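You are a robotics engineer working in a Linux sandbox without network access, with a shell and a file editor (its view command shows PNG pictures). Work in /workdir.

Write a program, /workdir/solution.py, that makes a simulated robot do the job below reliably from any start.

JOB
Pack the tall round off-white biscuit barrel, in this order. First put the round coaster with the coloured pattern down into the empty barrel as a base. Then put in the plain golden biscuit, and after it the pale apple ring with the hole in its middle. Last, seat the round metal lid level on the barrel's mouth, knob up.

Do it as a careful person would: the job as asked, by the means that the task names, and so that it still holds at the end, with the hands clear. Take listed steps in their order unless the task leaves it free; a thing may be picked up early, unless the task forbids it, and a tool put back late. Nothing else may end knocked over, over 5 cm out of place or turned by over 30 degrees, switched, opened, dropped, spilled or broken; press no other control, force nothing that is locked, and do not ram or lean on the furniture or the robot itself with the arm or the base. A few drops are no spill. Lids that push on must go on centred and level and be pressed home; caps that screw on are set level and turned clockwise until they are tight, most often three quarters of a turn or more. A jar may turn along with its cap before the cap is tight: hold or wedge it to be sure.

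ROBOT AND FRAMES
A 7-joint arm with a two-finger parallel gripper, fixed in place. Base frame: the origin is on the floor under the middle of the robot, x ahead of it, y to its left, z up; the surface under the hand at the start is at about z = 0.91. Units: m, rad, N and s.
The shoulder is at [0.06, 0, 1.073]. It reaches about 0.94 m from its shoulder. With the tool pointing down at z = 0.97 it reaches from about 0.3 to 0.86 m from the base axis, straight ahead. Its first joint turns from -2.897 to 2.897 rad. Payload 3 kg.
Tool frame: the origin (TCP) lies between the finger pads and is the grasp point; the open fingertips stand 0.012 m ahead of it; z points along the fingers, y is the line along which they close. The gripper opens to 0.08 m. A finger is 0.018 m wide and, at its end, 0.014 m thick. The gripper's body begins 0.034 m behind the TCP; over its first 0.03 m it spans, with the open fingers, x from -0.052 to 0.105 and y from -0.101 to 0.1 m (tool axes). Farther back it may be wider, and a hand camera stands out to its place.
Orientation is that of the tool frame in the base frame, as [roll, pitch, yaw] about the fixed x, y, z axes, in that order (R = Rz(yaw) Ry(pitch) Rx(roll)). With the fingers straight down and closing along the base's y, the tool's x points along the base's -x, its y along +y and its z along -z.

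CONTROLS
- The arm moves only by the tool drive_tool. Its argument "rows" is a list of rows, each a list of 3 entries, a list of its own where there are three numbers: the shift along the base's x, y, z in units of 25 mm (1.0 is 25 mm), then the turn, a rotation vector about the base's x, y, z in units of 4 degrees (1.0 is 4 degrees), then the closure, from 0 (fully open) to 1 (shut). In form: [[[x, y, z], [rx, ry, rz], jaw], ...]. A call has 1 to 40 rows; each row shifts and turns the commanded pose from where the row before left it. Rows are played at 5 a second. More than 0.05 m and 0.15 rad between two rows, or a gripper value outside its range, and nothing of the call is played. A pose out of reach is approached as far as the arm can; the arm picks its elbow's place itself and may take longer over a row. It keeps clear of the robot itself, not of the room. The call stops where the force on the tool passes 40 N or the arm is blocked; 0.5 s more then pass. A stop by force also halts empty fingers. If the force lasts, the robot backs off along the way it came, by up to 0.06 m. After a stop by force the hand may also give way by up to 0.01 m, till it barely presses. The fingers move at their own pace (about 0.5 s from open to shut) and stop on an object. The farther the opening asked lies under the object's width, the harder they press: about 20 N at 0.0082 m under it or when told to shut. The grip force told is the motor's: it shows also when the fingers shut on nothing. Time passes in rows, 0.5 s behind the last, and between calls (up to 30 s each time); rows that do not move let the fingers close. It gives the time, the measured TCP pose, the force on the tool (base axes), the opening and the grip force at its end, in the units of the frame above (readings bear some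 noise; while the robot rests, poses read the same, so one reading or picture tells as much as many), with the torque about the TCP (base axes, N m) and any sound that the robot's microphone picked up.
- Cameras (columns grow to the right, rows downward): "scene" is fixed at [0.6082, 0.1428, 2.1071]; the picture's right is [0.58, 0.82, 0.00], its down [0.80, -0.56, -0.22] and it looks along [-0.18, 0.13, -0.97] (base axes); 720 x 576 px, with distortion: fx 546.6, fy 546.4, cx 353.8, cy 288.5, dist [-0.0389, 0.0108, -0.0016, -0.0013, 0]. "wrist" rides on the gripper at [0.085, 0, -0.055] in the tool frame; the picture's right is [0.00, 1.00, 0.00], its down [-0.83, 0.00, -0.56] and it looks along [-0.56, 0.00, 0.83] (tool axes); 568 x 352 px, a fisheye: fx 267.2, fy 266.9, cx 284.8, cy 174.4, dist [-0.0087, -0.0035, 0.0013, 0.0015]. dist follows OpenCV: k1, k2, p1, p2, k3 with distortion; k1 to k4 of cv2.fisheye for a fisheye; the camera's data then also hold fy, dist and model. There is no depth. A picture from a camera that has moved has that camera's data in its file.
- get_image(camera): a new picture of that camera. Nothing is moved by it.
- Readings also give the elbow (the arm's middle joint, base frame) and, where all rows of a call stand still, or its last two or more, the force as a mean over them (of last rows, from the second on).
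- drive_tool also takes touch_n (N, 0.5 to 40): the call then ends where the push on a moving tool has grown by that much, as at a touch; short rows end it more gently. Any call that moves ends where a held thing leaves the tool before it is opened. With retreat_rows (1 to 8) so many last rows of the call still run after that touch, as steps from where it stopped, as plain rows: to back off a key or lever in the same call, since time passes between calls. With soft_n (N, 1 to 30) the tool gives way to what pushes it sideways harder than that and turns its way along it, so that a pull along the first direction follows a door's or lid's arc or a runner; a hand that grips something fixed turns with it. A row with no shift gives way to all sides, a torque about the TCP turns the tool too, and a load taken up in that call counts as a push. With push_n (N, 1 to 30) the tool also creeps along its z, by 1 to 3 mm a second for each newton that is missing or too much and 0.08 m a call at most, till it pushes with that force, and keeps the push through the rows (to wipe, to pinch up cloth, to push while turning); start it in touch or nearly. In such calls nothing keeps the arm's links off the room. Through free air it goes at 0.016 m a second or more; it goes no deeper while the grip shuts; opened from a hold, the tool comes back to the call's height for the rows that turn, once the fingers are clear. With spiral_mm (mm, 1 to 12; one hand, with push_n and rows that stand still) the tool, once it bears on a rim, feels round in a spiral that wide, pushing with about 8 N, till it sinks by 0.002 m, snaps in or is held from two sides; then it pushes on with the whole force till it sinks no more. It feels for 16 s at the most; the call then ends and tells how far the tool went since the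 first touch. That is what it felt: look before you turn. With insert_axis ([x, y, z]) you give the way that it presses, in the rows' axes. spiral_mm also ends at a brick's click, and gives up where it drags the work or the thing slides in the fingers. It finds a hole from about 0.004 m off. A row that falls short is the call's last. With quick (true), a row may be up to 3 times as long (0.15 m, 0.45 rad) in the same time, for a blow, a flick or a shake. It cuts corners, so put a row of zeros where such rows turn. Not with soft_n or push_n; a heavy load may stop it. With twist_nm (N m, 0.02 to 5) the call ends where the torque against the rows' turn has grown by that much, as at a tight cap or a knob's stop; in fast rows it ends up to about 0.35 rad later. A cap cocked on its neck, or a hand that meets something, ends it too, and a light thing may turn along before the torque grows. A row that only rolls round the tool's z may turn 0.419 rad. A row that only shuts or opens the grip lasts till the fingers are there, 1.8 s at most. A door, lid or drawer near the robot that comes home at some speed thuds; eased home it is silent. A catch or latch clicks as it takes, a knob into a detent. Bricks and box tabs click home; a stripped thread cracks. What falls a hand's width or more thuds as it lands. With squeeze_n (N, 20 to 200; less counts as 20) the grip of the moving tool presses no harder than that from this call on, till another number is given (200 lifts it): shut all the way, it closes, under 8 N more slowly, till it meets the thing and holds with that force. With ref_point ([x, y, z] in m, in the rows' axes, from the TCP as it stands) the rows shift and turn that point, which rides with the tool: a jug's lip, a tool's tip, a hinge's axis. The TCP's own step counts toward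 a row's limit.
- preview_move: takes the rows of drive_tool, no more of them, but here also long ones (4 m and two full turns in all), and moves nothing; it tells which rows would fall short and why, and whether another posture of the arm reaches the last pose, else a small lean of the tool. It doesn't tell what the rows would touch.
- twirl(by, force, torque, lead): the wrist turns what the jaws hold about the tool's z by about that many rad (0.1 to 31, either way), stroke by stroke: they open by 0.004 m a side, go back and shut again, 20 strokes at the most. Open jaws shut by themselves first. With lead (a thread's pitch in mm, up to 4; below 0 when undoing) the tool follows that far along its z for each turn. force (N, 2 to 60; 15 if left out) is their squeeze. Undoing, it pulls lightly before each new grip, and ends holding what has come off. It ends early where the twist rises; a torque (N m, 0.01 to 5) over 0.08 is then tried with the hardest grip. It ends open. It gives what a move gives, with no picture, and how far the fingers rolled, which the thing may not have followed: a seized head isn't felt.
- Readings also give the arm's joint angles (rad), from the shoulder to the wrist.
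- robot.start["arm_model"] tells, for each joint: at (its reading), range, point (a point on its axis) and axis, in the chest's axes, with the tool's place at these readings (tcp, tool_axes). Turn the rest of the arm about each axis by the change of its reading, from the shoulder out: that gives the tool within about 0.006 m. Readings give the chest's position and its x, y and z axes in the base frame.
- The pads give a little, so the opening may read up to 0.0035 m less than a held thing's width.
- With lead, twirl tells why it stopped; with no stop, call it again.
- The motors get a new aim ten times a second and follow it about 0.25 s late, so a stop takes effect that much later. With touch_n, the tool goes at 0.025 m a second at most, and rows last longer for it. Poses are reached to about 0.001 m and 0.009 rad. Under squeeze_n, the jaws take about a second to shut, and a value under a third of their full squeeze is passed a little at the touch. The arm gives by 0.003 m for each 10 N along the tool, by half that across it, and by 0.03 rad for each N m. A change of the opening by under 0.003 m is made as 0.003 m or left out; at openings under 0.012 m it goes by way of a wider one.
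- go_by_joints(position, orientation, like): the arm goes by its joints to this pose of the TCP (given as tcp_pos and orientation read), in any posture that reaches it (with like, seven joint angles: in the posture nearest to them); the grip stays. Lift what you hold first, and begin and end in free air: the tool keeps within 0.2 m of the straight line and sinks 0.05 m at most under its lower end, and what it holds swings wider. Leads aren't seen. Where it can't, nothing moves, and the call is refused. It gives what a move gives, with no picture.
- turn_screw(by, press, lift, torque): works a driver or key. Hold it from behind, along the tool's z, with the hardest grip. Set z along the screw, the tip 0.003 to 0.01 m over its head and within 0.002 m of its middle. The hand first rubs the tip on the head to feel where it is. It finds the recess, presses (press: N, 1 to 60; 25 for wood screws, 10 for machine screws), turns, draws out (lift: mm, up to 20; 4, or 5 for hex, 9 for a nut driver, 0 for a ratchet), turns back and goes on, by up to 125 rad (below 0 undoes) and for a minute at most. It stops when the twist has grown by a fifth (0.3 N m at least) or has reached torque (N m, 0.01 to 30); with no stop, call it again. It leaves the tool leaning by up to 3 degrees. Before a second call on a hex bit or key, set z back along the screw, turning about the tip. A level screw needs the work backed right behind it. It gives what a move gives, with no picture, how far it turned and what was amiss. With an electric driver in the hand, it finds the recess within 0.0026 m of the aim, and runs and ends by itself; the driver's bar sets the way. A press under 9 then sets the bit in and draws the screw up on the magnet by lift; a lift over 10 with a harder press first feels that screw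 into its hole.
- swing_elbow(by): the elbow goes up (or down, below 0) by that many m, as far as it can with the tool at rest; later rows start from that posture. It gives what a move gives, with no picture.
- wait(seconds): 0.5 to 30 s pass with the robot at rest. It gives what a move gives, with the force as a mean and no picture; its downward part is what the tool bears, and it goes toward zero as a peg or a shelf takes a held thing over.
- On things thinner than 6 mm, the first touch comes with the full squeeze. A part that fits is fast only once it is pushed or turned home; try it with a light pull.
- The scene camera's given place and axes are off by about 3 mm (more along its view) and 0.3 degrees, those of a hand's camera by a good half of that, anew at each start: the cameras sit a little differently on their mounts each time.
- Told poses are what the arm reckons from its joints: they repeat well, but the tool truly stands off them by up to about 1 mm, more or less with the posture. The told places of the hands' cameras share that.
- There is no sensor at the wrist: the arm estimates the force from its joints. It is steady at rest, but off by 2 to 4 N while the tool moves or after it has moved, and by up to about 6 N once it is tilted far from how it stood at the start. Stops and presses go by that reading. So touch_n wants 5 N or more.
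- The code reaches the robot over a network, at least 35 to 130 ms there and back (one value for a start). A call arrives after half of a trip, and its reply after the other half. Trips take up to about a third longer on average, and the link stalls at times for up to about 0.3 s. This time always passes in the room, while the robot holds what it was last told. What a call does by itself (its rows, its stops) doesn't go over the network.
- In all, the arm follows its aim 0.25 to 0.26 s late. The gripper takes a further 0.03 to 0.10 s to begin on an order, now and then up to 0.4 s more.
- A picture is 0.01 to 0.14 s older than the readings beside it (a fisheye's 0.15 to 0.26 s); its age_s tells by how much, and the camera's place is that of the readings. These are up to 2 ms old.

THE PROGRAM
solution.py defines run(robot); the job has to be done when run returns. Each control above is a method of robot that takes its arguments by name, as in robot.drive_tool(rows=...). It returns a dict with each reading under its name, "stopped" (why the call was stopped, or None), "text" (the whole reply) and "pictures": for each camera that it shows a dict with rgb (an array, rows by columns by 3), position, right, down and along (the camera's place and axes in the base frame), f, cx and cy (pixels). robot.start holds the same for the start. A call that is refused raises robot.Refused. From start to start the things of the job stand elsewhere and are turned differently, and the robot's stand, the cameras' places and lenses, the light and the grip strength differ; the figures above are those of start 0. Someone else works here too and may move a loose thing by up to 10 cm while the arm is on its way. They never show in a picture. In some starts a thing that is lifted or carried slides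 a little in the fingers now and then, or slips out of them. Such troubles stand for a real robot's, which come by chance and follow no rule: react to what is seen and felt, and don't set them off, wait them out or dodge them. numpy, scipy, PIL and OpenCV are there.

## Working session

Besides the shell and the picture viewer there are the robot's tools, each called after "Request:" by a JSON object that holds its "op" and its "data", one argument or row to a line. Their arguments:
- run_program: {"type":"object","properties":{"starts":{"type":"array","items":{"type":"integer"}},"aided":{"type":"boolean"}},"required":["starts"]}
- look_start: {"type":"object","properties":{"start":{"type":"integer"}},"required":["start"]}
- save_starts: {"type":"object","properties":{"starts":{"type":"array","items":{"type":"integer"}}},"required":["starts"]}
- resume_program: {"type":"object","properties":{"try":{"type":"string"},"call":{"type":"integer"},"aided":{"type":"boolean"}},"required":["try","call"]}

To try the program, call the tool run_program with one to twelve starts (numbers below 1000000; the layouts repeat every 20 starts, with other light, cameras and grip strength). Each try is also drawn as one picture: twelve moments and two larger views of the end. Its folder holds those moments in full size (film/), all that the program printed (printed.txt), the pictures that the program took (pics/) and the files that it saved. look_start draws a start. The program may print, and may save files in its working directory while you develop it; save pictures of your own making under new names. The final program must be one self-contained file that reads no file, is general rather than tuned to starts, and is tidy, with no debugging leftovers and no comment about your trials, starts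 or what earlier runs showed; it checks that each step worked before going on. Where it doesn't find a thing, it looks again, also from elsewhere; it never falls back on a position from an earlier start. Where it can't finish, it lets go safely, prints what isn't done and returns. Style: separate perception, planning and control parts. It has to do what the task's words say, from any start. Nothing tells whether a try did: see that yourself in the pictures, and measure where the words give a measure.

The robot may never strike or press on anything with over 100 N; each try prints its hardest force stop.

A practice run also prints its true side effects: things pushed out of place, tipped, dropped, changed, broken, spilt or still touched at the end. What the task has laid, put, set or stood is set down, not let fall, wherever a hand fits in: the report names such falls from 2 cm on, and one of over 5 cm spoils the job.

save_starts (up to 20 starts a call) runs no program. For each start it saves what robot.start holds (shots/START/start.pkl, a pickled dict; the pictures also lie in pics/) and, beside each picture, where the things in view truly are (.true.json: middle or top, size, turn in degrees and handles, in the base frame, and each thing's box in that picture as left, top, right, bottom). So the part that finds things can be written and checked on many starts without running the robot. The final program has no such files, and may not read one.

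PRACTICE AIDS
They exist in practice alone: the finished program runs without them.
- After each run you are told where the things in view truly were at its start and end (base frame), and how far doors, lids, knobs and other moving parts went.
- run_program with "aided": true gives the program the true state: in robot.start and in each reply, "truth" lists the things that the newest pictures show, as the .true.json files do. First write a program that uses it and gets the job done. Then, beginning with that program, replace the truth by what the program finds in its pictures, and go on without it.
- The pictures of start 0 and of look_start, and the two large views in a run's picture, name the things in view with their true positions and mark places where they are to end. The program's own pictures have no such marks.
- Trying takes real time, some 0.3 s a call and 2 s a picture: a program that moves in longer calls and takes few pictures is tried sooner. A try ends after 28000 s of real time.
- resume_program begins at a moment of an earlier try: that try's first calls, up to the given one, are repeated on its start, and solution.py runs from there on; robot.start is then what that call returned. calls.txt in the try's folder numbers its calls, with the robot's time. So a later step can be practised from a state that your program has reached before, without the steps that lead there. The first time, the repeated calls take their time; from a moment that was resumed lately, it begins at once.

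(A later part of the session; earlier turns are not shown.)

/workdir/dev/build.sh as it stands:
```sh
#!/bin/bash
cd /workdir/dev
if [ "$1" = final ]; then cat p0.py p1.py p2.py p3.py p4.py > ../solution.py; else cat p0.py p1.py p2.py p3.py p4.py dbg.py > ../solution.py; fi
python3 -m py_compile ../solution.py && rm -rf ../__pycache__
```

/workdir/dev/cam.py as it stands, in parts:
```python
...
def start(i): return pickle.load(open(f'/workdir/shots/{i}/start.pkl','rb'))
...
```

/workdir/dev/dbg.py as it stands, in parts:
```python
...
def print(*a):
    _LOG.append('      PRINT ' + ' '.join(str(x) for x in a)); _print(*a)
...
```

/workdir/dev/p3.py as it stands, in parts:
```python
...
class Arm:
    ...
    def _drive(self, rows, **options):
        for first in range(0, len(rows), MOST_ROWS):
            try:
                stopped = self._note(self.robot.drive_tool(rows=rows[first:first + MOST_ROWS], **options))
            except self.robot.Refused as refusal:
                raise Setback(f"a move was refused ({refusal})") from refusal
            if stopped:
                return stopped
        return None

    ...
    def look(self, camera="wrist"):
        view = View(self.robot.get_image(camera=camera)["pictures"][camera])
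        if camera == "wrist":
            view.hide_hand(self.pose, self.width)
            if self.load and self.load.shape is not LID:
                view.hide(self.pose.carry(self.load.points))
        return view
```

Request:
{"op": "run_program", "data": {
  "starts": [1000,1021,1042,1063,1084,1105,1126,1147,1168,1189,1210,1231]
}}

```text
start 1000: the program ran to its end; ended at 216 s after 132 calls; force stops 0; side effects: none; picture: runs/041_start1000/film.png
truly, at the start (base frame, m): coaster middle [0.263, 0.52, 0.913], turned 60.0 degrees; biscuit barrel middle [0.468, 0.468, 1.0], turned 36.0 degrees; biscuit middle [0.236, 0.652, 0.914], turned -120.0 degrees; apple ring middle [0.556, 0.172, 0.914], turned 19.0 degrees; biscuit barrel lid middle [0.728, 0.1, 0.934], turned 45.0 degrees
truly, at the end (base frame, m): biscuit barrel middle [0.468, 0.468, 1.0], turned 36.0 degrees; biscuit barrel lid middle [0.469, 0.468, 1.106], turned 85.0 degrees
truly, parts that move: kettle lid turns from 0 (shut) to 82 (open) degrees: -0 at the start, -0 to -0 on the way, -0 at the end; kettle switch turns from 0 (shut) to 14 (open) degrees: 0 at the start, 0 to 0 on the way, 0 at the end; corner cupboard door turns from 0 (shut) to 82 (open) degrees: 0 at the start, 0 to 0 on the way, 0 at the end; top alcove drawer slides from 0 (shut) to 400 (open) mm: 0 at the start, 0 to 0 on the way, 0 at the end; toaster lever slides from 0 (shut) to 70 (open) mm: -0 at the start, -0 to -0 on the way, -0 at the end; middle alcove drawer slides from 0 (shut) to 400 (open) mm: 0 at the start, 0 to 0 on the way, 0 at the end
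The barrel is packed and closed.

start 1021: the program ran to its end; ended at 225 s after 143 calls; force stops 0; side effects: none; picture: runs/041_start1021/film.png
truly, at the start (base frame, m): coaster middle [0.601, 0.208, 0.913], turned 140.0 degrees; biscuit barrel middle [0.686, 0.016, 1.0], turned 7.0 degrees; biscuit middle [0.519, 0.358, 0.914], turned 14.0 degrees; apple ring middle [0.526, -0.29, 0.914], turned -136.0 degrees; biscuit barrel lid middle [0.618, -0.466, 0.934], turned -41.0 degrees
truly, at the end (base frame, m): biscuit barrel middle [0.685, 0.016, 1.0], turned 8.0 degrees; biscuit barrel lid middle [0.685, 0.015, 1.106], turned 14.0 degrees
truly, parts that move: kettle lid turns from 0 (shut) to 82 (open) degrees: -0 at the start, -0 to -0 on the way, -0 at the end; kettle switch turns from 0 (shut) to 14 (open) degrees: 0 at the start, 0 to 0 on the way, 0 at the end; corner cupboard door turns from 0 (shut) to 82 (open) degrees: 0 at the start, 0 to 0 on the way, 0 at the end; top alcove drawer slides from 0 (shut) to 400 (open) mm: 0 at the start, 0 to 0 on the way, 0 at the end; toaster lever slides from 0 (shut) to 70 (open) mm: -0 at the start, -0 to -0 on the way, -0 at the end; middle alcove drawer slides from 0 (shut) to 400 (open) mm: 0 at the start, 0 to 0 on the way, 0 at the end
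The barrel is packed and closed.

start 1042: the program ran to its end; ended at 239 s after 143 calls; force stops 0; side effects: none; picture: runs/041_start1042/film.png
truly, at the start (base frame, m): coaster middle [0.267, 0.5, 0.913], turned 137.0 degrees; biscuit barrel middle [0.455, 0.37, 1.0], turned -48.0 degrees; biscuit middle [0.199, 0.59, 0.914], turned -45.0 degrees; apple ring middle [0.516, 0.218, 0.914], turned 45.0 degrees; biscuit barrel lid middle [0.71, 0.129, 0.934], turned -46.0 degrees
truly, at the end (base frame, m): biscuit barrel middle [0.455, 0.37, 1.0], turned -48.0 degrees; biscuit barrel lid middle [0.455, 0.369, 1.106], turned -19.0 degrees
truly, parts that move: kettle lid turns from 0 (shut) to 82 (open) degrees: -0 at the start, -0 to -0 on the way, -0 at the end; corner cupboard door turns from 0 (shut) to 82 (open) degrees: 0 at the start, 0 to 0 on the way, 0 at the end; top alcove drawer slides from 0 (shut) to 400 (open) mm: 0 at the start, 0 to 0 on the way, 0 at the end; kettle switch turns from 0 (shut) to 14 (open) degrees: 0 at the start, 0 to 0 on the way, 0 at the end; middle alcove drawer slides from 0 (shut) to 400 (open) mm: 0 at the start, 0 to 0 on the way, 0 at the end; toaster lever slides from 0 (shut) to 70 (open) mm: -0 at the start, -0 to -0 on the way, -0 at the end
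Setback: the apple ring is no longer where it was.
The barrel is packed and closed.

start 1063: the program ran to its end; ended at 214 s after 130 calls; force stops 0; side effects: none; picture: runs/041_start1063/film.png
truly, at the start (base frame, m): coaster middle [0.303, 0.54, 0.913], turned -138.0 degrees; biscuit barrel middle [0.468, 0.482, 1.0], turned -21.0 degrees; biscuit middle [0.198, 0.653, 0.914], turned 26.0 degrees; apple ring middle [0.643, 0.341, 0.914], turned 163.0 degrees; biscuit barrel lid middle [0.702, 0.158, 0.934], turned -108.0 degrees
truly, at the end (base frame, m): biscuit barrel middle [0.468, 0.482, 1.0], turned -21.0 degrees; biscuit barrel lid middle [0.468, 0.482, 1.106], turned -75.0 degrees
truly, parts that move: kettle lid turns from 0 (shut) to 82 (open) degrees: -0 at the start, -0 to -0 on the way, -0 at the end; corner cupboard door turns from 0 (shut) to 82 (open) degrees: 0 at the start, 0 to 0 on the way, 0 at the end; kettle switch turns from 0 (shut) to 14 (open) degrees: 0 at the start, 0 to 0 on the way, 0 at the end; top alcove drawer slides from 0 (shut) to 400 (open) mm: 0 at the start, 0 to 0 on the way, 0 at the end; toaster lever slides from 0 (shut) to 70 (open) mm: -0 at the start, -0 to -0 on the way, -0 at the end; middle alcove drawer slides from 0 (shut) to 400 (open) mm: 0 at the start, 0 to 0 on the way, 0 at the end
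The barrel is packed and closed.

start 1084: the program ran to its end; ended at 263 s after 164 calls; force stops 0; side effects: none; picture: runs/041_start1084/film.png
truly, at the start (base frame, m): coaster middle [0.542, 0.135, 0.913], turned -40.0 degrees; biscuit barrel middle [0.657, -0.095, 1.0], turned 12.0 degrees; biscuit middle [0.611, 0.267, 0.914], turned 136.0 degrees; apple ring middle [0.699, -0.231, 0.914], turned 88.0 degrees; biscuit barrel lid middle [0.55, -0.51, 0.934], turned 97.0 degrees
truly, at the end (base frame, m): biscuit barrel middle [0.657, -0.096, 1.0], turned 12.0 degrees; biscuit barrel lid middle [0.657, -0.096, 1.106], turned 130.0 degrees
truly, parts that move: kettle lid turns from 0 (shut) to 82 (open) degrees: -0 at the start, -0 to -0 on the way, -0 at the end; kettle switch turns from 0 (shut) to 14 (open) degrees: 0 at the start, 0 to 0 on the way, 0 at the end; top alcove drawer slides from 0 (shut) to 400 (open) mm: 0 at the start, 0 to 0 on the way, 0 at the end; corner cupboard door turns from 0 (shut) to 82 (open) degrees: 0 at the start, 0 to 0 on the way, 0 at the end; toaster lever slides from 0 (shut) to 70 (open) mm: -0 at the start, -0 to -0 on the way, -0 at the end; middle alcove drawer slides from 0 (shut) to 400 (open) mm: 0 at the start, 0 to 0 on the way, 0 at the end
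Setback: the coaster is no longer where it was.
Setback: the biscuit slipped out of the fingers.
The barrel is packed and closed.

start 1105: the program ran to its end; ended at 229 s after 143 calls; force stops 0; side effects: none; picture: runs/041_start1105/film.png
truly, at the start (base frame, m): coaster middle [0.301, 0.557, 0.913], turned 148.0 degrees; biscuit barrel middle [0.501, 0.49, 1.0], turned -84.0 degrees; biscuit middle [0.238, 0.651, 0.914], turned -46.0 degrees; apple ring middle [0.528, 0.283, 0.914], turned -90.0 degrees; biscuit barrel lid middle [0.772, 0.154, 0.934], turned -155.0 degrees
truly, at the end (base frame, m): biscuit barrel middle [0.501, 0.49, 1.0], turned -84.0 degrees; biscuit barrel lid middle [0.5, 0.49, 1.106], turned -126.0 degrees
truly, parts that move: kettle lid turns from 0 (shut) to 82 (open) degrees: -0 at the start, -0 to -0 on the way, -0 at the end; corner cupboard door turns from 0 (shut) to 82 (open) degrees: 0 at the start, 0 to 0 on the way, 0 at the end; kettle switch turns from 0 (shut) to 14 (open) degrees: 0 at the start, 0 to 0 on the way, 0 at the end; top alcove drawer slides from 0 (shut) to 400 (open) mm: 0 at the start, 0 to 0 on the way, 0 at the end; toaster lever slides from 0 (shut) to 70 (open) mm: -0 at the start, -0 to -0 on the way, -0 at the end; middle alcove drawer slides from 0 (shut) to 400 (open) mm: 0 at the start, 0 to 0 on the way, 0 at the end
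Setback: the apple ring is no longer where it was.
The barrel is packed and closed.

start 1126: the program ran to its end; ended at 239 s after 139 calls; force stops 0; side effects: none; picture: runs/041_start1126/film.png
truly, at the start (base frame, m): coaster middle [0.34, 0.537, 0.913], turned 45.0 degrees; biscuit barrel middle [0.544, 0.446, 1.0], turned 9.0 degrees; biscuit middle [0.282, 0.638, 0.914], turned 101.0 degrees; apple ring middle [0.617, 0.274, 0.914], turned 66.0 degrees; biscuit barrel lid middle [0.821, 0.114, 0.934], turned 173.0 degrees
truly, at the end (base frame, m): biscuit barrel middle [0.544, 0.446, 1.0], turned 9.0 degrees; biscuit barrel lid middle [0.543, 0.447, 1.106], turned -153.0 degrees
truly, parts that move: kettle lid turns from 0 (shut) to 82 (open) degrees: -0 at the start, -0 to -0 on the way, -0 at the end; kettle switch turns from 0 (shut) to 14 (open) degrees: 0 at the start, 0 to 0 on the way, 0 at the end; corner cupboard door turns from 0 (shut) to 82 (open) degrees: 0 at the start, 0 to 0 on the way, 0 at the end; toaster lever slides from 0 (shut) to 70 (open) mm: -0 at the start, -0 to -0 on the way, -0 at the end; top alcove drawer slides from 0 (shut) to 400 (open) mm: 0 at the start, 0 to 0 on the way, 0 at the end; middle alcove drawer slides from 0 (shut) to 400 (open) mm: 0 at the start, 0 to 0 on the way, 0 at the end
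Setback: the coaster is no longer where it was.
The barrel is packed and closed.

start 1147: the program ran to its end; ended at 220 s after 132 calls; force stops 0; side effects: none; picture: runs/041_start1147/film.png
truly, at the start (base frame, m): coaster middle [0.359, 0.521, 0.913], turned -144.0 degrees; biscuit barrel middle [0.616, 0.373, 1.0], turned -42.0 degrees; biscuit middle [0.286, 0.592, 0.914], turned -49.0 degrees; apple ring middle [0.441, 0.437, 0.914], turned -35.0 degrees; biscuit barrel lid middle [0.9, 0.095, 0.934], turned 104.0 degrees
truly, at the end (base frame, m): biscuit barrel middle [0.589, 0.437, 1.0], turned -42.0 degrees; biscuit barrel lid middle [0.588, 0.438, 1.106], turned 165.0 degrees
truly, parts that move: kettle lid turns from 0 (shut) to 82 (open) degrees: -0 at the start, -0 to -0 on the way, -0 at the end; top alcove drawer slides from 0 (shut) to 400 (open) mm: 0 at the start, 0 to 0 on the way, 0 at the end; kettle switch turns from 0 (shut) to 14 (open) degrees: 0 at the start, 0 to 0 on the way, 0 at the end; corner cupboard door turns from 0 (shut) to 82 (open) degrees: 0 at the start, 0 to 0 on the way, 0 at the end; toaster lever slides from 0 (shut) to 70 (open) mm: -0 at the start, -0 to -0 on the way, -0 at the end
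The barrel is packed and closed.

start 1168: the program ran to its end; ended at 218 s after 130 calls; force stops 1, the hardest at 40 N; side effects: none; picture: runs/041_start1168/film.png
truly, at the start (base frame, m): coaster middle [0.371, 0.45, 0.913], turned 111.0 degrees; biscuit barrel middle [0.498, 0.58, 1.0], turned 148.0 degrees; biscuit middle [0.292, 0.542, 0.914], turned -107.0 degrees; apple ring middle [0.534, 0.363, 0.914], turned 69.0 degrees; biscuit barrel lid middle [0.718, 0.192, 0.934], turned -50.0 degrees
truly, at the end (base frame, m): biscuit barrel middle [0.498, 0.58, 1.0], turned 148.0 degrees; biscuit barrel lid middle [0.498, 0.579, 1.106], turned -15.0 degrees
truly, parts that move: kettle lid turns from 0 (shut) to 82 (open) degrees: -0 at the start, -0 to -0 on the way, -0 at the end; kettle switch turns from 0 (shut) to 14 (open) degrees: 0 at the start, 0 to 0 on the way, 0 at the end; top alcove drawer slides from 0 (shut) to 400 (open) mm: 0 at the start, 0 to 0 on the way, 0 at the end; middle alcove drawer slides from 0 (shut) to 400 (open) mm: 0 at the start, 0 to 0 on the way, 0 at the end
The barrel is packed and closed.

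start 1189: the program ran to its end; ended at 229 s after 136 calls; force stops 0; side effects: none; picture: runs/041_start1189/film.png
truly, at the start (base frame, m): coaster middle [0.258, 0.598, 0.913], turned -63.0 degrees; biscuit barrel middle [0.44, 0.54, 1.0], turned -130.0 degrees; biscuit middle [0.11, 0.637, 0.914], turned 142.0 degrees; apple ring middle [0.559, 0.414, 0.914], turned -18.0 degrees; biscuit barrel lid middle [0.629, 0.203, 0.934], turned 161.0 degrees
truly, at the end (base frame, m): biscuit barrel middle [0.427, 0.612, 1.0], turned -130.0 degrees; biscuit barrel lid middle [0.427, 0.612, 1.106], turned -161.0 degrees
truly, parts that move: kettle lid turns from 0 (shut) to 82 (open) degrees: -0 at the start, -0 to -0 on the way, -0 at the end; corner cupboard door turns from 0 (shut) to 82 (open) degrees: 0 at the start, 0 to 0 on the way, 0 at the end; kettle switch turns from 0 (shut) to 14 (open) degrees: 0 at the start, 0 to 0 on the way, 0 at the end; toaster lever slides from 0 (shut) to 70 (open) mm: -0 at the start, -0 to -0 on the way, -0 at the end; top alcove drawer slides from 0 (shut) to 400 (open) mm: 0 at the start, 0 to 0 on the way, 0 at the end; middle alcove drawer slides from 0 (shut) to 400 (open) mm: 0 at the start, 0 to 0 on the way, 0 at the end
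The barrel is packed and closed.

start 1210: the program ran to its end; ended at 231 s after 148 calls; force stops 0; side effects: none; picture: runs/041_start1210/film.png
truly, at the start (base frame, m): coaster middle [0.333, 0.443, 0.913], turned 59.0 degrees; biscuit barrel middle [0.492, 0.515, 1.0], turned -118.0 degrees; biscuit middle [0.161, 0.564, 0.914], turned 139.0 degrees; apple ring middle [0.459, 0.278, 0.914], turned -2.0 degrees; biscuit barrel lid middle [0.638, 0.191, 0.934], turned -116.0 degrees
truly, at the end (base frame, m): biscuit barrel middle [0.431, 0.57, 1.0], turned -117.0 degrees; biscuit barrel lid middle [0.43, 0.569, 1.106], turned 112.0 degrees
truly, parts that move: kettle lid turns from 0 (shut) to 82 (open) degrees: -0 at the start, -0 to -0 on the way, -0 at the end; kettle switch turns from 0 (shut) to 14 (open) degrees: 0 at the start, 0 to 0 on the way, 0 at the end; top alcove drawer slides from 0 (shut) to 400 (open) mm: 0 at the start, 0 to 0 on the way, 0 at the end; corner cupboard door turns from 0 (shut) to 82 (open) degrees: 0 at the start, 0 to 0 on the way, 0 at the end; middle alcove drawer slides from 0 (shut) to 400 (open) mm: 0 at the start, 0 to 0 on the way, 0 at the end; toaster lever slides from 0 (shut) to 70 (open) mm: -0 at the start, -0 to -0 on the way, -0 at the end
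The barrel is packed and closed.

start 1231: the program ran to its end; ended at 221 s after 132 calls; force stops 0; side effects: none; picture: runs/041_start1231/film.png
truly, at the start (base frame, m): coaster middle [0.34, 0.537, 0.913], turned 45.0 degrees; biscuit barrel middle [0.48, 0.431, 1.0], turned -159.0 degrees; biscuit middle [0.229, 0.602, 0.914], turned -71.0 degrees; apple ring middle [0.72, 0.318, 0.914], turned 58.0 degrees; biscuit barrel lid middle [0.835, 0.102, 0.934], turned -32.0 degrees
truly, at the end (base frame, m): biscuit barrel middle [0.481, 0.431, 1.0], turned -159.0 degrees; biscuit barrel lid middle [0.481, 0.431, 1.106], turned 2.0 degrees
truly, parts that move: kettle lid turns from 0 (shut) to 82 (open) degrees: -0 at the start, -0 to -0 on the way, -0 at the end; corner cupboard door turns from 0 (shut) to 82 (open) degrees: 0 at the start, 0 to 0 on the way, 0 at the end; top alcove drawer slides from 0 (shut) to 400 (open) mm: 0 at the start, 0 to 0 on the way, 0 at the end; kettle switch turns from 0 (shut) to 14 (open) degrees: 0 at the start, 0 to 0 on the way, 0 at the end; toaster lever slides from 0 (shut) to 70 (open) mm: -0 at the start, -0 to -0 on the way, -0 at the end; middle alcove drawer slides from 0 (shut) to 400 (open) mm: 0 at the start, 0 to 0 on the way, 0 at the end
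The barrel is packed and closed.
```

```bash
cd /workdir; cat runs/041_start1168/calls.txt | awk '{printf "%s | ", $0} END {print ""}' | sed 's/drive_tool/d/g; s/get_image/PIC/g' | fold -w 220; ls runs/041_start1168 runs/041_start1168/pics | head -80; cat dev/mont.py
```

```text
1 0.1 s PIC | 2 5.8 s d | 3 5.9 s PIC | 4 7.1 s d | 5 8.9 s d | 6 9.0 s PIC | 7 13.3 s d | 8 14.7 s d | 9 15.5 s d | 10 16.3 s d | 11 23.3 s d | 12 23.4 s PIC | 13 24.4 s d | 14 27.4 s d | 15 27.5 s PIC | 16 29.8 s d | 1
7 31.0 s d | 18 32.6 s d | 19 34.0 s d | 20 37.4 s d | 21 37.5 s PIC | 22 39.7 s d | 23 41.1 s d | 24 44.3 s d | 25 46.0 s d | 26 49.0 s d | 27 51.7 s d | 28 53.5 s d | 29 54.9 s d | 30 57.1 s d | 31 60.9 s d | 32 62.6 s
 d | 33 62.7 s PIC | 34 63.5 s d | 35 68.8 s d | 36 68.9 s PIC | 37 70.3 s d | 38 71.5 s d | 39 72.3 s d | 40 73.3 s d | 41 73.4 s PIC | 42 74.6 s d | 43 78.2 s d | 44 78.3 s PIC | 45 80.0 s d | 46 81.6 s d | 47 82.4 s d
 | 48 83.2 s d | 49 90.2 s d | 50 90.3 s PIC | 51 91.3 s d | 52 95.8 s d | 53 95.9 s PIC | 54 96.7 s d | 55 98.3 s d | 56 99.7 s d | 57 101.1 s d | 58 102.9 s d | 59 104.9 s d | 60 105.0 s PIC | 61 105.8 s d | 62 109.2 s
 d | 63 109.3 s PIC | 64 110.7 s d | 65 112.6 s d | 66 113.6 s d | 67 117.0 s d | 68 117.2 s PIC | 69 118.5 s d | 70 122.0 s d | 71 122.2 s PIC | 72 123.8 s d | 73 125.2 s d | 74 126.0 s d | 75 127.0 s d | 76 133.8 s d |
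 77 133.9 s PIC | 78 134.9 s d | 79 139.2 s d | 80 139.3 s PIC | 81 140.1 s d | 82 141.3 s d | 83 142.7 s d | 84 144.1 s d | 85 145.9 s d | 86 148.1 s d | 87 148.2 s PIC | 88 149.0 s d | 89 152.4 s d | 90 152.5 s PIC | 9
1 153.9 s d | 92 155.7 s d | 93 156.9 s d | 94 160.3 s d | 95 160.4 s PIC | 96 161.6 s d | 97 165.2 s d | 98 165.3 s PIC | 99 169.5 s d | 100 169.6 s PIC | 101 170.8 s d | 102 174.0 s d | 103 174.1 s PIC | 104 176.1 s d 
| 105 177.5 s d | 106 178.2 s d | 107 179.2 s d | 108 184.4 s d | 109 184.5 s PIC | 110 185.6 s d | 111 192.6 s d | 112 192.7 s PIC | 113 193.5 s d | 114 195.5 s d | 115 195.6 s PIC | 116 197.2 s d | 117 199.0 s d | 118 
202.2 s d | 119 202.3 s PIC | 120 203.7 s d | 121 206.6 s d | 122 208.6 s d | 123 208.7 s PIC | 124 210.5 s d | 125 212.1 s d | 126 212.2 s PIC | 127 213.2 s d | 128 214.0 s d | 129 215.0 s d | 130 217.5 s d | 
runs/041_start1168:
calls.txt
film
film.png
pics
printed.txt
solution.py

runs/041_start1168/pics:
000_scene.json
000_scene.png
000_wrist.json
000_wrist.png
001_scene.json
001_scene.png
004_wrist.json
004_wrist.png
007_wrist.json
007_wrist.png
015_wrist.json
015_wrist.png
018_wrist.json
018_wrist.png
026_wrist.json
026_wrist.png
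042_wrist.json
042_wrist.png
046_wrist.json
046_wrist.png
051_wrist.json
051_wrist.png
055_wrist.json
055_wrist.png
063_wrist.json
063_wrist.png
067_wrist.json
067_wrist.png
075_wrist.json
075_wrist.png
079_wrist.json
079_wrist.png
085_wrist.json
085_wrist.png
088_wrist.json
088_wrist.png
096_wrist.json
096_wrist.png
099_wrist.json
099_wrist.png
107_wrist.json
107_wrist.png
111_wrist.json
111_wrist.png
117_wrist.json
117_wrist.png
121_wrist.json
121_wrist.png
123_wrist.json
123_wrist.png
127_wrist.json
127_wrist.png
134_wrist.json
134_wrist.png
137_wrist.json
137_wrist.png
141_wrist.json
141_wrist.png
145_wrist.json
145_wrist.png
150_wrist.json
150_wrist.png
153_wrist.json
153_wrist.png
import sys
from PIL import Image, ImageDraw
out=sys.argv[1]; cols=int(sys.argv[2]); sc=float(sys.argv[3]); fs=sys.argv[4:]
ims=[Image.open(f).convert('RGB') for f in fs]
ims=[i.resize((int(i.width*sc),int(i.height*sc)),Image.LANCZOS) for i in ims]
w=max(i.width for i in ims); h=max(i.height for i in ims)
im=Image.new('RGB',(w*cols,h*((len(ims)+cols-1)//cols)))
for k,i in enumerate(ims):
    ImageDraw.Draw(i).text((3,3),'/'.join(fs[k].split('/')[-3:]),fill=(0,255,255))
    im.paste(i,((k%cols)*w,(k//cols)*h))
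im.save(out)
```

View /workdir/runs/041_start1168/film.png

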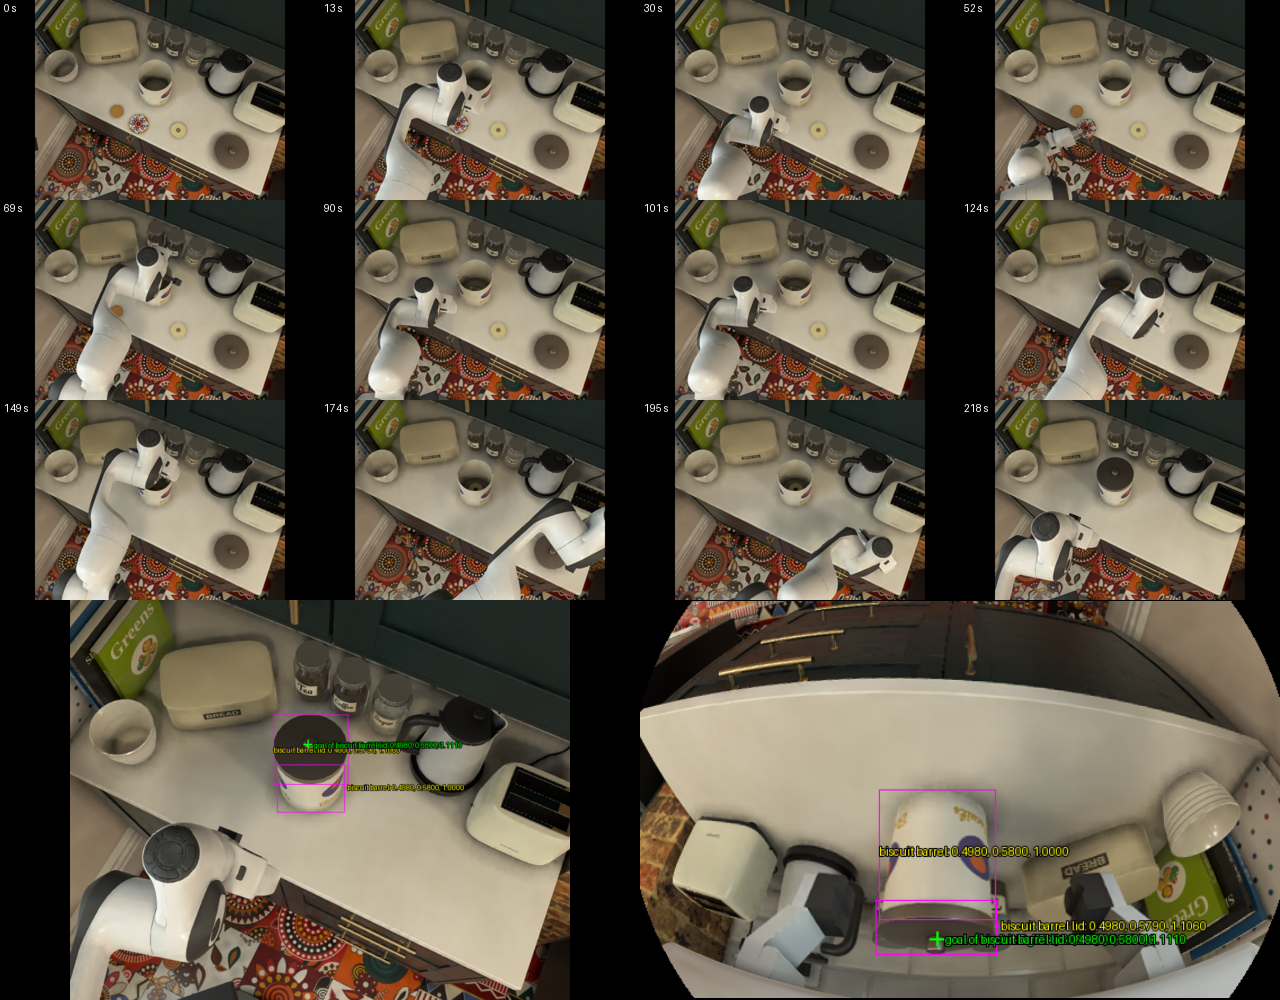

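```bash
cd /workdir; cp solution.py dev/final_v1.py; grep -h "stopped" runs/039_start208/log.txt | cut -c1-260; sed -i 's/\[:90\]/[:220]/' dev/dbg.py; bash dev/build.sh; for r in runs/041*; do echo $r $(awk 'NR>=9 && NR<=36 {printf "%s ", ($4=="get_image"?"P":sprintf("%.1f",$2-p)); } {p=$2}' $r/calls.txt); done
```

```text
 16 [29] pack>fetch_coaster>perch_coaster>drag_coaster>touch_down>feel {'touch_n': 5} p=[0.3807, 0.4597, 0.9283] F=[-1.0, 0.7, -1.1] w=0.0158 g=0.1 stopped in row 12: the force on the tool changed by as much as was asked; the commanded po 
 54 [100] pack>fetch_flat>take_from_above>touch_down>feel {'touch_n': 5} p=[0.2918, 0.5432, 0.922] F=[-1.2, -1.0, 0.1] w=0.0801 g=0.1 stopped in row 21: the force on the tool changed by as much as was asked; the commanded po 
 81 [146] pack>fetch_flat>take_from_above>touch_down>feel {'touch_n': 5} p=[0.5338, 0.3629, 0.9223] F=[-2.6, 0.4, -1.8] w=0.0796 g=0.1 stopped in row 19: the force on the tool changed by as much as was asked; the commanded po 
 88 [155] pack>drop_in>centre_over_barrel>travel>move>stroke  p=[0.514, 0.4875, 1.1343] F=[0.2, -2.3, -3.3] w=0.0623 g=0.1 stopped in row 5: the held thing left the tool; the commanded pose is now the measured one ['heard: thud']
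102 [181] pack>fetch_flat>take_from_above>touch_down>feel {'touch_n': 5} p=[0.5152, 0.4695, 0.9249] F=[0.2, 1.0, -1.6] w=0.0801 g=0.0 stopped in row 19: the force on the tool changed by as much as was asked; the commanded po 
134 [238] close_barrel>fetch_lid>take_from_above>touch_down>feel {'touch_n': 5} p=[0.7189, 0.1932, 0.9493] F=[-1.4, -0.3, -1.2] w=0.0801 g=0.1 stopped in row 34: the force on the tool changed by as much as was asked; the commanded po 
144 [252] close_barrel>seat_lid>feel {'touch_n': 6} p=[0.4986, 0.5806, 1.1225] F=[0.3, -0.1, -2.4] w=0.0249 g=36.8 stopped in row 12: the force on the tool changed by as much as was asked; the commanded po 
145 [254] close_barrel>seat_lid>feel {'touch_n': 12} p=[0.4986, 0.5806, 1.1225] F=[0.6, 0.6, -2.2] w=0.0249 g=36.9 stopped in row 6: the force on the tool changed by as much as was asked; the commanded pos 
runs/041_start1000 3.9 1.6 0.8 0.8 7.0 P 1.0 2.8 P 2.2 1.2 1.6 1.4 3.0 P 2.2 1.5 3.6 1.6 2.9 2.6 1.7 1.4 2.2 3.6 2.0 P 0.8
runs/041_start1021 0.8 0.7 7.0 P 1.0 3.2 P 3.4 1.2 1.6 1.4 2.9 P 2.2 1.4 3.2 1.6 3.0 2.6 1.7 1.4 2.3 3.8 2.0 P 0.8 5.3 P
runs/041_start1042 0.8 0.8 7.1 P 1.1 3.0 P 2.1 1.2 1.6 1.4 3.0 P 2.2 1.5 3.2 1.7 3.0 2.6 1.8 1.4 2.2 3.7 2.0 P 0.8 5.2 P
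runs/041_start1063 0.8 0.7 7.0 P 1.0 3.2 P 2.0 1.2 1.5 1.4 4.1 P 2.3 1.3 3.2 1.5 3.0 2.5 1.8 1.3 2.2 3.5 1.8 P 0.8 5.2 P
runs/041_start1084 4.0 1.6 0.8 0.7 7.0 P 1.5 1.4 3.2 P 5.7 0.8 0.8 7.0 P 1.0 2.8 P 4.0 1.1 1.6 1.5 4.8 P 2.3 1.3 3.2 1.6
runs/041_start1105 3.9 1.5 0.8 0.7 7.0 P 1.0 3.1 P 2.2 1.1 1.6 1.3 3.0 P 2.1 1.4 3.1 1.6 2.9 2.5 1.8 1.3 2.2 3.8 1.9 P 0.8
runs/041_start1126 0.8 0.9 7.1 P 1.6 1.4 3.2 P 4.3 0.8 1.0 7.0 P 1.0 3.0 P 1.9 1.2 1.6 1.4 3.6 P 2.3 1.4 3.2 1.7 3.0 2.6
runs/041_start1147 4.0 1.6 0.8 0.9 7.0 P 1.1 2.8 P 1.4 1.2 1.6 1.3 3.2 P 2.3 1.4 3.3 2.2 3.0 2.6 1.7 1.4 2.3 3.8 2.2 P 0.8
runs/041_start1168 0.8 0.8 7.0 P 1.0 3.0 P 2.3 1.2 1.6 1.4 3.4 P 2.2 1.4 3.2 1.7 3.0 2.7 1.8 1.4 2.2 3.8 1.7 P 0.8 5.3 P
runs/041_start1189 4.7 1.6 0.8 1.0 7.1 P 1.1 2.7 P 3.6 1.3 1.6 1.4 3.8 P 2.3 1.4 3.2 1.7 3.0 2.5 1.9 1.4 2.2 3.6 2.2 P 0.8
runs/041_start1210 1.9 P 4.2 1.6 0.8 0.7 7.0 P 1.0 3.0 P 2.4 1.1 1.6 1.5 3.3 P 2.2 1.3 3.7 1.6 2.9 2.5 1.8 1.3 2.2 3.8 1.7
runs/041_start1231 5.8 1.6 0.8 0.8 7.0 P 1.0 2.9 P 2.6 1.2 1.6 1.4 5.1 P 2.3 1.4 3.2 1.6 3.1 2.6 1.8 1.4 2.3 3.8 1.8 P 0.8
```

Request:
{"op": "run_program", "data": {
  "starts": [1168],
  "aided": true
}}

```text
start 1168: the program ran to its end; ended at 276 s after 170 calls; force stops 0; side effects: none; picture: runs/042_start1168/film.png
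truly, at the start (base frame, m): coaster middle [0.371, 0.45, 0.913], turned 111.0 degrees; biscuit barrel middle [0.498, 0.58, 1.0], turned 148.0 degrees; biscuit middle [0.292, 0.542, 0.914], turned -107.0 degrees; apple ring middle [0.534, 0.363, 0.914], turned 69.0 degrees; biscuit barrel lid middle [0.718, 0.192, 0.934], turned -50.0 degrees
truly, at the end (base frame, m): biscuit barrel middle [0.498, 0.58, 1.0], turned 148.0 degrees; biscuit barrel lid middle [0.497, 0.579, 1.106], turned -16.0 degrees
truly, parts that move: kettle lid turns from 0 (shut) to 82 (open) degrees: -0 at the start, -0 to -0 on the way, -0 at the end; kettle switch turns from 0 (shut) to 14 (open) degrees: 0 at the start, 0 to 0 on the way, 0 at the end; top alcove drawer slides from 0 (shut) to 400 (open) mm: 0 at the start, 0 to 0 on the way, 0 at the end; middle alcove drawer slides from 0 (shut) to 400 (open) mm: 0 at the start, 0 to 0 on the way, 0 at the end
Setback: the biscuit slipped out of the fingers.
Setback: the lid slipped out of the fingers.
The barrel is packed and closed.
```

```bash
cd /workdir; cat > solution.py <<'P'
def run(robot):
    print(robot.start["text"][:700])
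P
```

```text
(no output)
```

Request:
{"op": "resume_program", "data": {
  "try": "runs/041_start1168",
  "call": 122
}}

```text
start 1168: the program ran to its end; ended at 209 s after 0 calls; force stops 1, the hardest at 40 N; side effects: biscuit barrel lid is still touched; picture: runs/043_start1168/film.png
truly, at the start (base frame, m): coaster middle [0.371, 0.45, 0.913], turned 111.0 degrees; biscuit barrel middle [0.498, 0.58, 1.0], turned 148.0 degrees; biscuit middle [0.292, 0.542, 0.914], turned -107.0 degrees; apple ring middle [0.534, 0.363, 0.914], turned 69.0 degrees; biscuit barrel lid middle [0.718, 0.192, 0.934], turned -50.0 degrees
truly, at the end (base frame, m): biscuit barrel middle [0.498, 0.58, 1.0], turned 148.0 degrees; biscuit barrel lid middle [0.498, 0.579, 1.106], turned -15.0 degrees; lid middle [0.661, 0.753, 1.054], turned -45.0 degrees; lid middle [0.736, 0.679, 1.054], turned -45.0 degrees; lid middle [0.587, 0.827, 1.054], turned -45.0 degrees; screw-top storage jar middle [0.661, 0.753, 0.984], turned -45.0 degrees; screw-top storage jar middle [0.736, 0.679, 0.984], turned -45.0 degrees; screw-top storage jar middle [0.587, 0.827, 0.984], turned -45.0 degrees; kettle lid middle [0.826, 0.524, 1.125], turned to -0.0 degrees (shut 0.0, open 82.0); kettle middle [0.801, 0.536, 1.024], turned 155.0 degrees; bread tin lid middle [0.361, 0.884, 1.007], turned -10.0 degrees; kettle switch middle [0.82, 0.634, 0.948], turned to 0.0 degrees (shut 0.0, open 14.0); bread tin middle [0.361, 0.884, 0.957], turned -10.0 degrees; kettle base middle [0.83, 0.523, 0.921], turned 155.0 degrees
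truly, parts that move: kettle lid turns from 0 (shut) to 82 (open) degrees: -0 at the start, -0 to -0 on the way, -0 at the end; kettle switch turns from 0 (shut) to 14 (open) degrees: 0 at the start, 0 to 0 on the way, 0 at the end; top alcove drawer slides from 0 (shut) to 400 (open) mm: 0 at the start, 0 to 0 on the way, 0 at the end; middle alcove drawer slides from 0 (shut) to 400 (open) mm: 0 at the start, 0 to 0 on the way, 0 at the end
time_s: 208.6
tcp_pos: [0.4967, 0.5776, 1.1275]
orientation: [3.14, 0.205, -2.285]
force: [0.9, -1.1, 1.3]
torque: [0.13, -0.03, 0.16]
width: 0.0246
gripper_force: 22.9
joint angles: [0.951, 0.419, -0.031, 1.403, 0.002, 1.117, 0.066]
elbow: [0.1809, 0.164, 1.328]
joints allow a turn about the tool's z of: [2.094, -3.84]
chest position: [-0.0001, 0.0001, 1.0732]
chest axes: [[1.0, 0.0, 0.0], [0.0, 1.0, 0.0], [0.0, 0.0, 1.0]]
stops so far: 1, the hardest at 40 N
stopped in row 6: the force on the tool changed by as much as was asked; the commanded pose now lies on the row's line, as far along as the tool got
```

Request:
{"op": "resume_program", "data": {
  "try": "runs/041_start1168",
  "call": 65
}}

```text
start 1168: the program ran to its end; ended at 113 s after 0 calls; force stops 0; side effects: none; picture: runs/044_start1168/film.png
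truly, at the start (base frame, m): coaster middle [0.371, 0.45, 0.913], turned 111.0 degrees; biscuit barrel middle [0.498, 0.58, 1.0], turned 148.0 degrees; biscuit middle [0.292, 0.542, 0.914], turned -107.0 degrees; apple ring middle [0.534, 0.363, 0.914], turned 69.0 degrees; biscuit barrel lid middle [0.718, 0.192, 0.934], turned -50.0 degrees
truly, at the end (base frame, m): coaster middle [0.481, 0.565, 0.917], turned 150.0 degrees; biscuit barrel middle [0.498, 0.58, 1.0], turned 148.0 degrees; biscuit middle [0.499, 0.58, 0.924], turned -126.0 degrees; apple ring middle [0.534, 0.363, 0.914], turned 69.0 degrees; biscuit barrel lid middle [0.718, 0.192, 0.934], turned -50.0 degrees; lid middle [0.661, 0.753, 1.054], turned -45.0 degrees; lid middle [0.736, 0.679, 1.054], turned -45.0 degrees; lid middle [0.587, 0.827, 1.054], turned -45.0 degrees; screw-top storage jar middle [0.661, 0.753, 0.984], turned -45.0 degrees; screw-top storage jar middle [0.736, 0.679, 0.984], turned -45.0 degrees; screw-top storage jar middle [0.587, 0.827, 0.984], turned -45.0 degrees; kettle middle [0.801, 0.536, 1.024], turned 155.0 degrees; kettle lid middle [0.826, 0.524, 1.125], turned to -0.0 degrees (shut 0.0, open 82.0); bread tin lid middle [0.361, 0.884, 1.007], turned -10.0 degrees; kettle switch middle [0.82, 0.634, 0.948], turned to 0.0 degrees (shut 0.0, open 14.0); bread tin middle [0.361, 0.884, 0.957], turned -10.0 degrees
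truly, parts that move: kettle lid turns from 0 (shut) to 82 (open) degrees: -0 at the start, -0 to -0 on the way, -0 at the end; kettle switch turns from 0 (shut) to 14 (open) degrees: 0 at the start, 0 to 0 on the way, 0 at the end; top alcove drawer slides from 0 (shut) to 400 (open) mm: 0 at the start, 0 to 0 on the way, 0 at the end
time_s: 112.6
tcp_pos: [0.4975, 0.5782, 1.1048]
orientation: [3.14, 0.002, -2.4]
force: [1.0, -0.7, -3.0]
torque: [0.17, 0.05, -0.1]
width: 0.0689
gripper_force: 0.0
joint angles: [1.079, 0.602, -0.239, 1.133, 0.138, 1.419, 0.117]
elbow: [0.1929, 0.207, 1.288]
joints allow a turn about the tool's z of: [2.094, -3.84]
chest position: [-0.0001, 0.0001, 1.0732]
chest axes: [[1.0, 0.0, 0.0], [0.0, 1.0, 0.0], [0.0, 0.0, 1.0]]
```

```bash
cd /workdir; cp dev/final_v1.py solution.py
```

```text
(no output)
```

```bash
cd /workdir; cat > solution.py <<'P'
def run(robot):
    print(" | ".join(l for l in robot.start["text"].split("\n") if l.startswith(("time","tcp","force","stop","heard"))))
P
```

```text
(no output)
```

Request:
{"op": "resume_program", "data": {
  "try": "runs/041_start1168",
  "call": 121
}}

```text
start 1168: the program ran to its end; ended at 207 s after 0 calls; force stops 0; side effects: biscuit barrel lid is still touched; picture: runs/045_start1168/film.png
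truly, at the start (base frame, m): coaster middle [0.371, 0.45, 0.913], turned 111.0 degrees; biscuit barrel middle [0.498, 0.58, 1.0], turned 148.0 degrees; biscuit middle [0.292, 0.542, 0.914], turned -107.0 degrees; apple ring middle [0.534, 0.363, 0.914], turned 69.0 degrees; biscuit barrel lid middle [0.718, 0.192, 0.934], turned -50.0 degrees
truly, at the end (base frame, m): biscuit barrel middle [0.497, 0.579, 1.0], turned 149.0 degrees; biscuit barrel lid middle [0.498, 0.578, 1.106], turned -15.0 degrees; lid middle [0.661, 0.753, 1.054], turned -45.0 degrees; lid middle [0.736, 0.679, 1.054], turned -45.0 degrees; lid middle [0.587, 0.827, 1.054], turned -45.0 degrees; screw-top storage jar middle [0.661, 0.753, 0.984], turned -45.0 degrees; screw-top storage jar middle [0.736, 0.679, 0.984], turned -45.0 degrees; screw-top storage jar middle [0.587, 0.827, 0.984], turned -45.0 degrees; kettle lid middle [0.826, 0.524, 1.125], turned to -0.0 degrees (shut 0.0, open 82.0); kettle middle [0.801, 0.536, 1.024], turned 155.0 degrees; bread tin lid middle [0.361, 0.884, 1.007], turned -10.0 degrees; kettle switch middle [0.82, 0.634, 0.948], turned to 0.0 degrees (shut 0.0, open 14.0); bread tin middle [0.361, 0.884, 0.957], turned -10.0 degrees; kettle base middle [0.83, 0.523, 0.921], turned 155.0 degrees
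truly, parts that move: kettle lid turns from 0 (shut) to 82 (open) degrees: -0 at the start, -0 to -0 on the way, -0 at the end; kettle switch turns from 0 (shut) to 14 (open) degrees: 0 at the start, 0 to 0 on the way, 0 at the end; top alcove drawer slides from 0 (shut) to 400 (open) mm: 0 at the start, 0 to 0 on the way, 0 at the end; middle alcove drawer slides from 0 (shut) to 400 (open) mm: 0 at the start, 0 to 0 on the way, 0 at the end
time_s: 206.5 | tcp_pos: [0.4969, 0.5777, 1.1268] | force: [1.1, -0.2, 0.3] | stopped in row 12: the force on the tool changed by as much as was asked; the commanded pose now lies on the row's line, as far along as the tool got
```

Request:
{"op": "resume_program", "data": {
  "try": "runs/041_start1168",
  "call": 111
}}

```text
start 1168: the program ran to its end; ended at 193 s after 0 calls; force stops 0; side effects: biscuit barrel lid is still touched; picture: runs/046_start1168/film.png
truly, at the start (base frame, m): coaster middle [0.371, 0.45, 0.913], turned 111.0 degrees; biscuit barrel middle [0.498, 0.58, 1.0], turned 148.0 degrees; biscuit middle [0.292, 0.542, 0.914], turned -107.0 degrees; apple ring middle [0.534, 0.363, 0.914], turned 69.0 degrees; biscuit barrel lid middle [0.718, 0.192, 0.934], turned -50.0 degrees
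truly, at the end (base frame, m): coaster middle [0.481, 0.565, 0.917], turned 150.0 degrees; biscuit barrel middle [0.498, 0.58, 1.0], turned 148.0 degrees; biscuit middle [0.499, 0.58, 0.924], turned -126.0 degrees; apple ring middle [0.497, 0.577, 0.932], turned 78.0 degrees; biscuit barrel lid middle [0.718, 0.192, 0.934], turned -50.0 degrees; toaster middle [0.911, 0.319, 0.997], turned 45.0 degrees; top alcove drawer middle [0.694, 0.358, 0.781], slid to 0.0 (shut 0.0, open 0.4); kettle base middle [0.83, 0.523, 0.921], turned 155.0 degrees; kettle middle [0.801, 0.536, 1.024], turned 155.0 degrees; kettle lid middle [0.826, 0.524, 1.125], turned to -0.0 degrees (shut 0.0, open 82.0); toaster cord middle [1.027, 0.441, 0.945]; middle alcove drawer middle [0.677, 0.341, 0.539], slid to 0.0 (shut 0.0, open 0.4)
truly, parts that move: kettle lid turns from 0 (shut) to 82 (open) degrees: -0 at the start, -0 to -0 on the way, -0 at the end; kettle switch turns from 0 (shut) to 14 (open) degrees: 0 at the start, 0 to 0 on the way, 0 at the end; top alcove drawer slides from 0 (shut) to 400 (open) mm: 0 at the start, 0 to 0 on the way, 0 at the end; middle alcove drawer slides from 0 (shut) to 400 (open) mm: 0 at the start, 0 to 0 on the way, 0 at the end
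time_s: 192.5 | tcp_pos: [0.7178, 0.1902, 0.95] | force: [0.3, -1.7, 0.1] | stopped in row 32: the force on the tool changed by as much as was asked; the commanded pose now lies on the row's line, as far along as the tool got
```

```bash
cd /workdir; cp dev/final_v1.py solution.py; grep -h "seat_lid>feel" runs/0{37,39,42}*/log.txt | sed 's/.*seat_lid>feel//' | cut -c1-110 | awk '{print $1,$2,$5,$8,$13,$14}' | paste - - | head -40
```

```text
{'touch_n': 6} 1.1288] -1.5] row 8:	{'touch_n': 12} 1.1284] -0.7] row 6:
{'touch_n': 12} 1.123] 7.6]  	{'touch_n': 6} 1.1268] -1.3] row 8:
{'touch_n': 12} 1.1249] -1.2] row 5:	{'touch_n': 12} 1.1205] 7.1]  
{'touch_n': 6} 1.1322] 0.2] row 9:	{'touch_n': 12} 1.1314] 0.4] row 6:
{'touch_n': 12} 1.1277] 0.9] row 6:	{'touch_n': 6} 1.1216] 3.7] row 11:
{'touch_n': 12} 1.1216] 3.3] row 6:	{'touch_n': 6} 1.1208] 0.4] row 11:
{'touch_n': 12} 1.1208] 0.8] row 6:	{'touch_n': 6} 1.123] -1.1] row 13:
{'touch_n': 12} 1.123] -0.3] row 6:	{'touch_n': 6} 1.1225] 1.4] row 11:
{'touch_n': 12} 1.1225] 1.1] row 5:	{'touch_n': 6} 1.1251] -0.9] row 11:
{'touch_n': 12} 1.1222] 10.2]  	{'touch_n': 12} 1.1221] 1.6] row 5:
{'touch_n': 12} 1.1219] 0.2] row 6:	{'touch_n': 12} 1.1219] 0.3] row 6:
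{'touch_n': 12} 1.1219] 1.0] row 6:	{'touch_n': 12} 1.1217] 1.4] row 6:
{'touch_n': 6} 1.1224] 1.2] row 12:	{'touch_n': 12} 1.1224] 2.1] row 6:
{'touch_n': 6} 1.1285] -1.6] row 8:	{'touch_n': 12} 1.1262] 0.2] row 6:
{'touch_n': 12} 1.1215] 9.1]  	{'touch_n': 6} 1.1213] 0.4] row 11:
{'touch_n': 12} 1.1212] 0.5] row 6:	{'touch_n': 6} 1.1266] -1.4] row 9:
{'touch_n': 12} 1.126] -0.6] row 6:	{'touch_n': 12} 1.1209] -0.1] row 6:
{'touch_n': 6} 1.1257] -1.3] row 9:	{'touch_n': 12} 1.1256] 0.2] row 5:
{'touch_n': 12} 1.1209] 1.3] row 6:	{'touch_n': 6} 1.1214] 0.1] row 11:
{'touch_n': 12} 1.1214] 0.2] row 5:	{'touch_n': 6} 1.1312] -0.5] row 7:
{'touch_n': 12} 1.1303] -1.4] row 6:	{'touch_n': 12} 1.1232] 5.0]  
{'touch_n': 6} 1.1212] 0.5] row 12:	{'touch_n': 12} 1.1212] 0.5] row 6:
{'touch_n': 6} 1.127] 1.2] row 10:	{'touch_n': 12} 1.1238] 9.9]  
{'touch_n': 6} 1.1225] -2.4] row 12:	{'touch_n': 12} 1.1225] -2.2] row 6:
{'touch_n': 6} 1.1245] 0.0] row 9:	{'touch_n': 12} 1.1215] 1.5] row 6:
{'touch_n': 6} 1.1257] 0.7] row 9:	{'touch_n': 12} 1.1248] -0.8] row 6:
{'touch_n': 12} 1.1213] 1.1] row 6:	{'touch_n': 6} 1.1216] 2.7] row 11:
{'touch_n': 12} 1.1215] 3.3] row 6:	{'touch_n': 6} 1.126] 0.6] row 9:
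{'touch_n': 12} 1.1258] 0.3] row 6:	{'touch_n': 12} 1.121] 10.0]  
{'touch_n': 6} 1.1264] 0.1] row 9:	{'touch_n': 12} 1.1255] -0.8] row 6:
{'touch_n': 12} 1.1224] 0.0] row 6:	{'touch_n': 6} 1.126] 1.6] row 9:
{'touch_n': 12} 1.1257] 2.2] row 6:	{'touch_n': 12} 1.1212] 11.3]  
{'touch_n': 6} 1.1228] 0.8] row 11:	{'touch_n': 12} 1.1228] 1.1] row 6:
```

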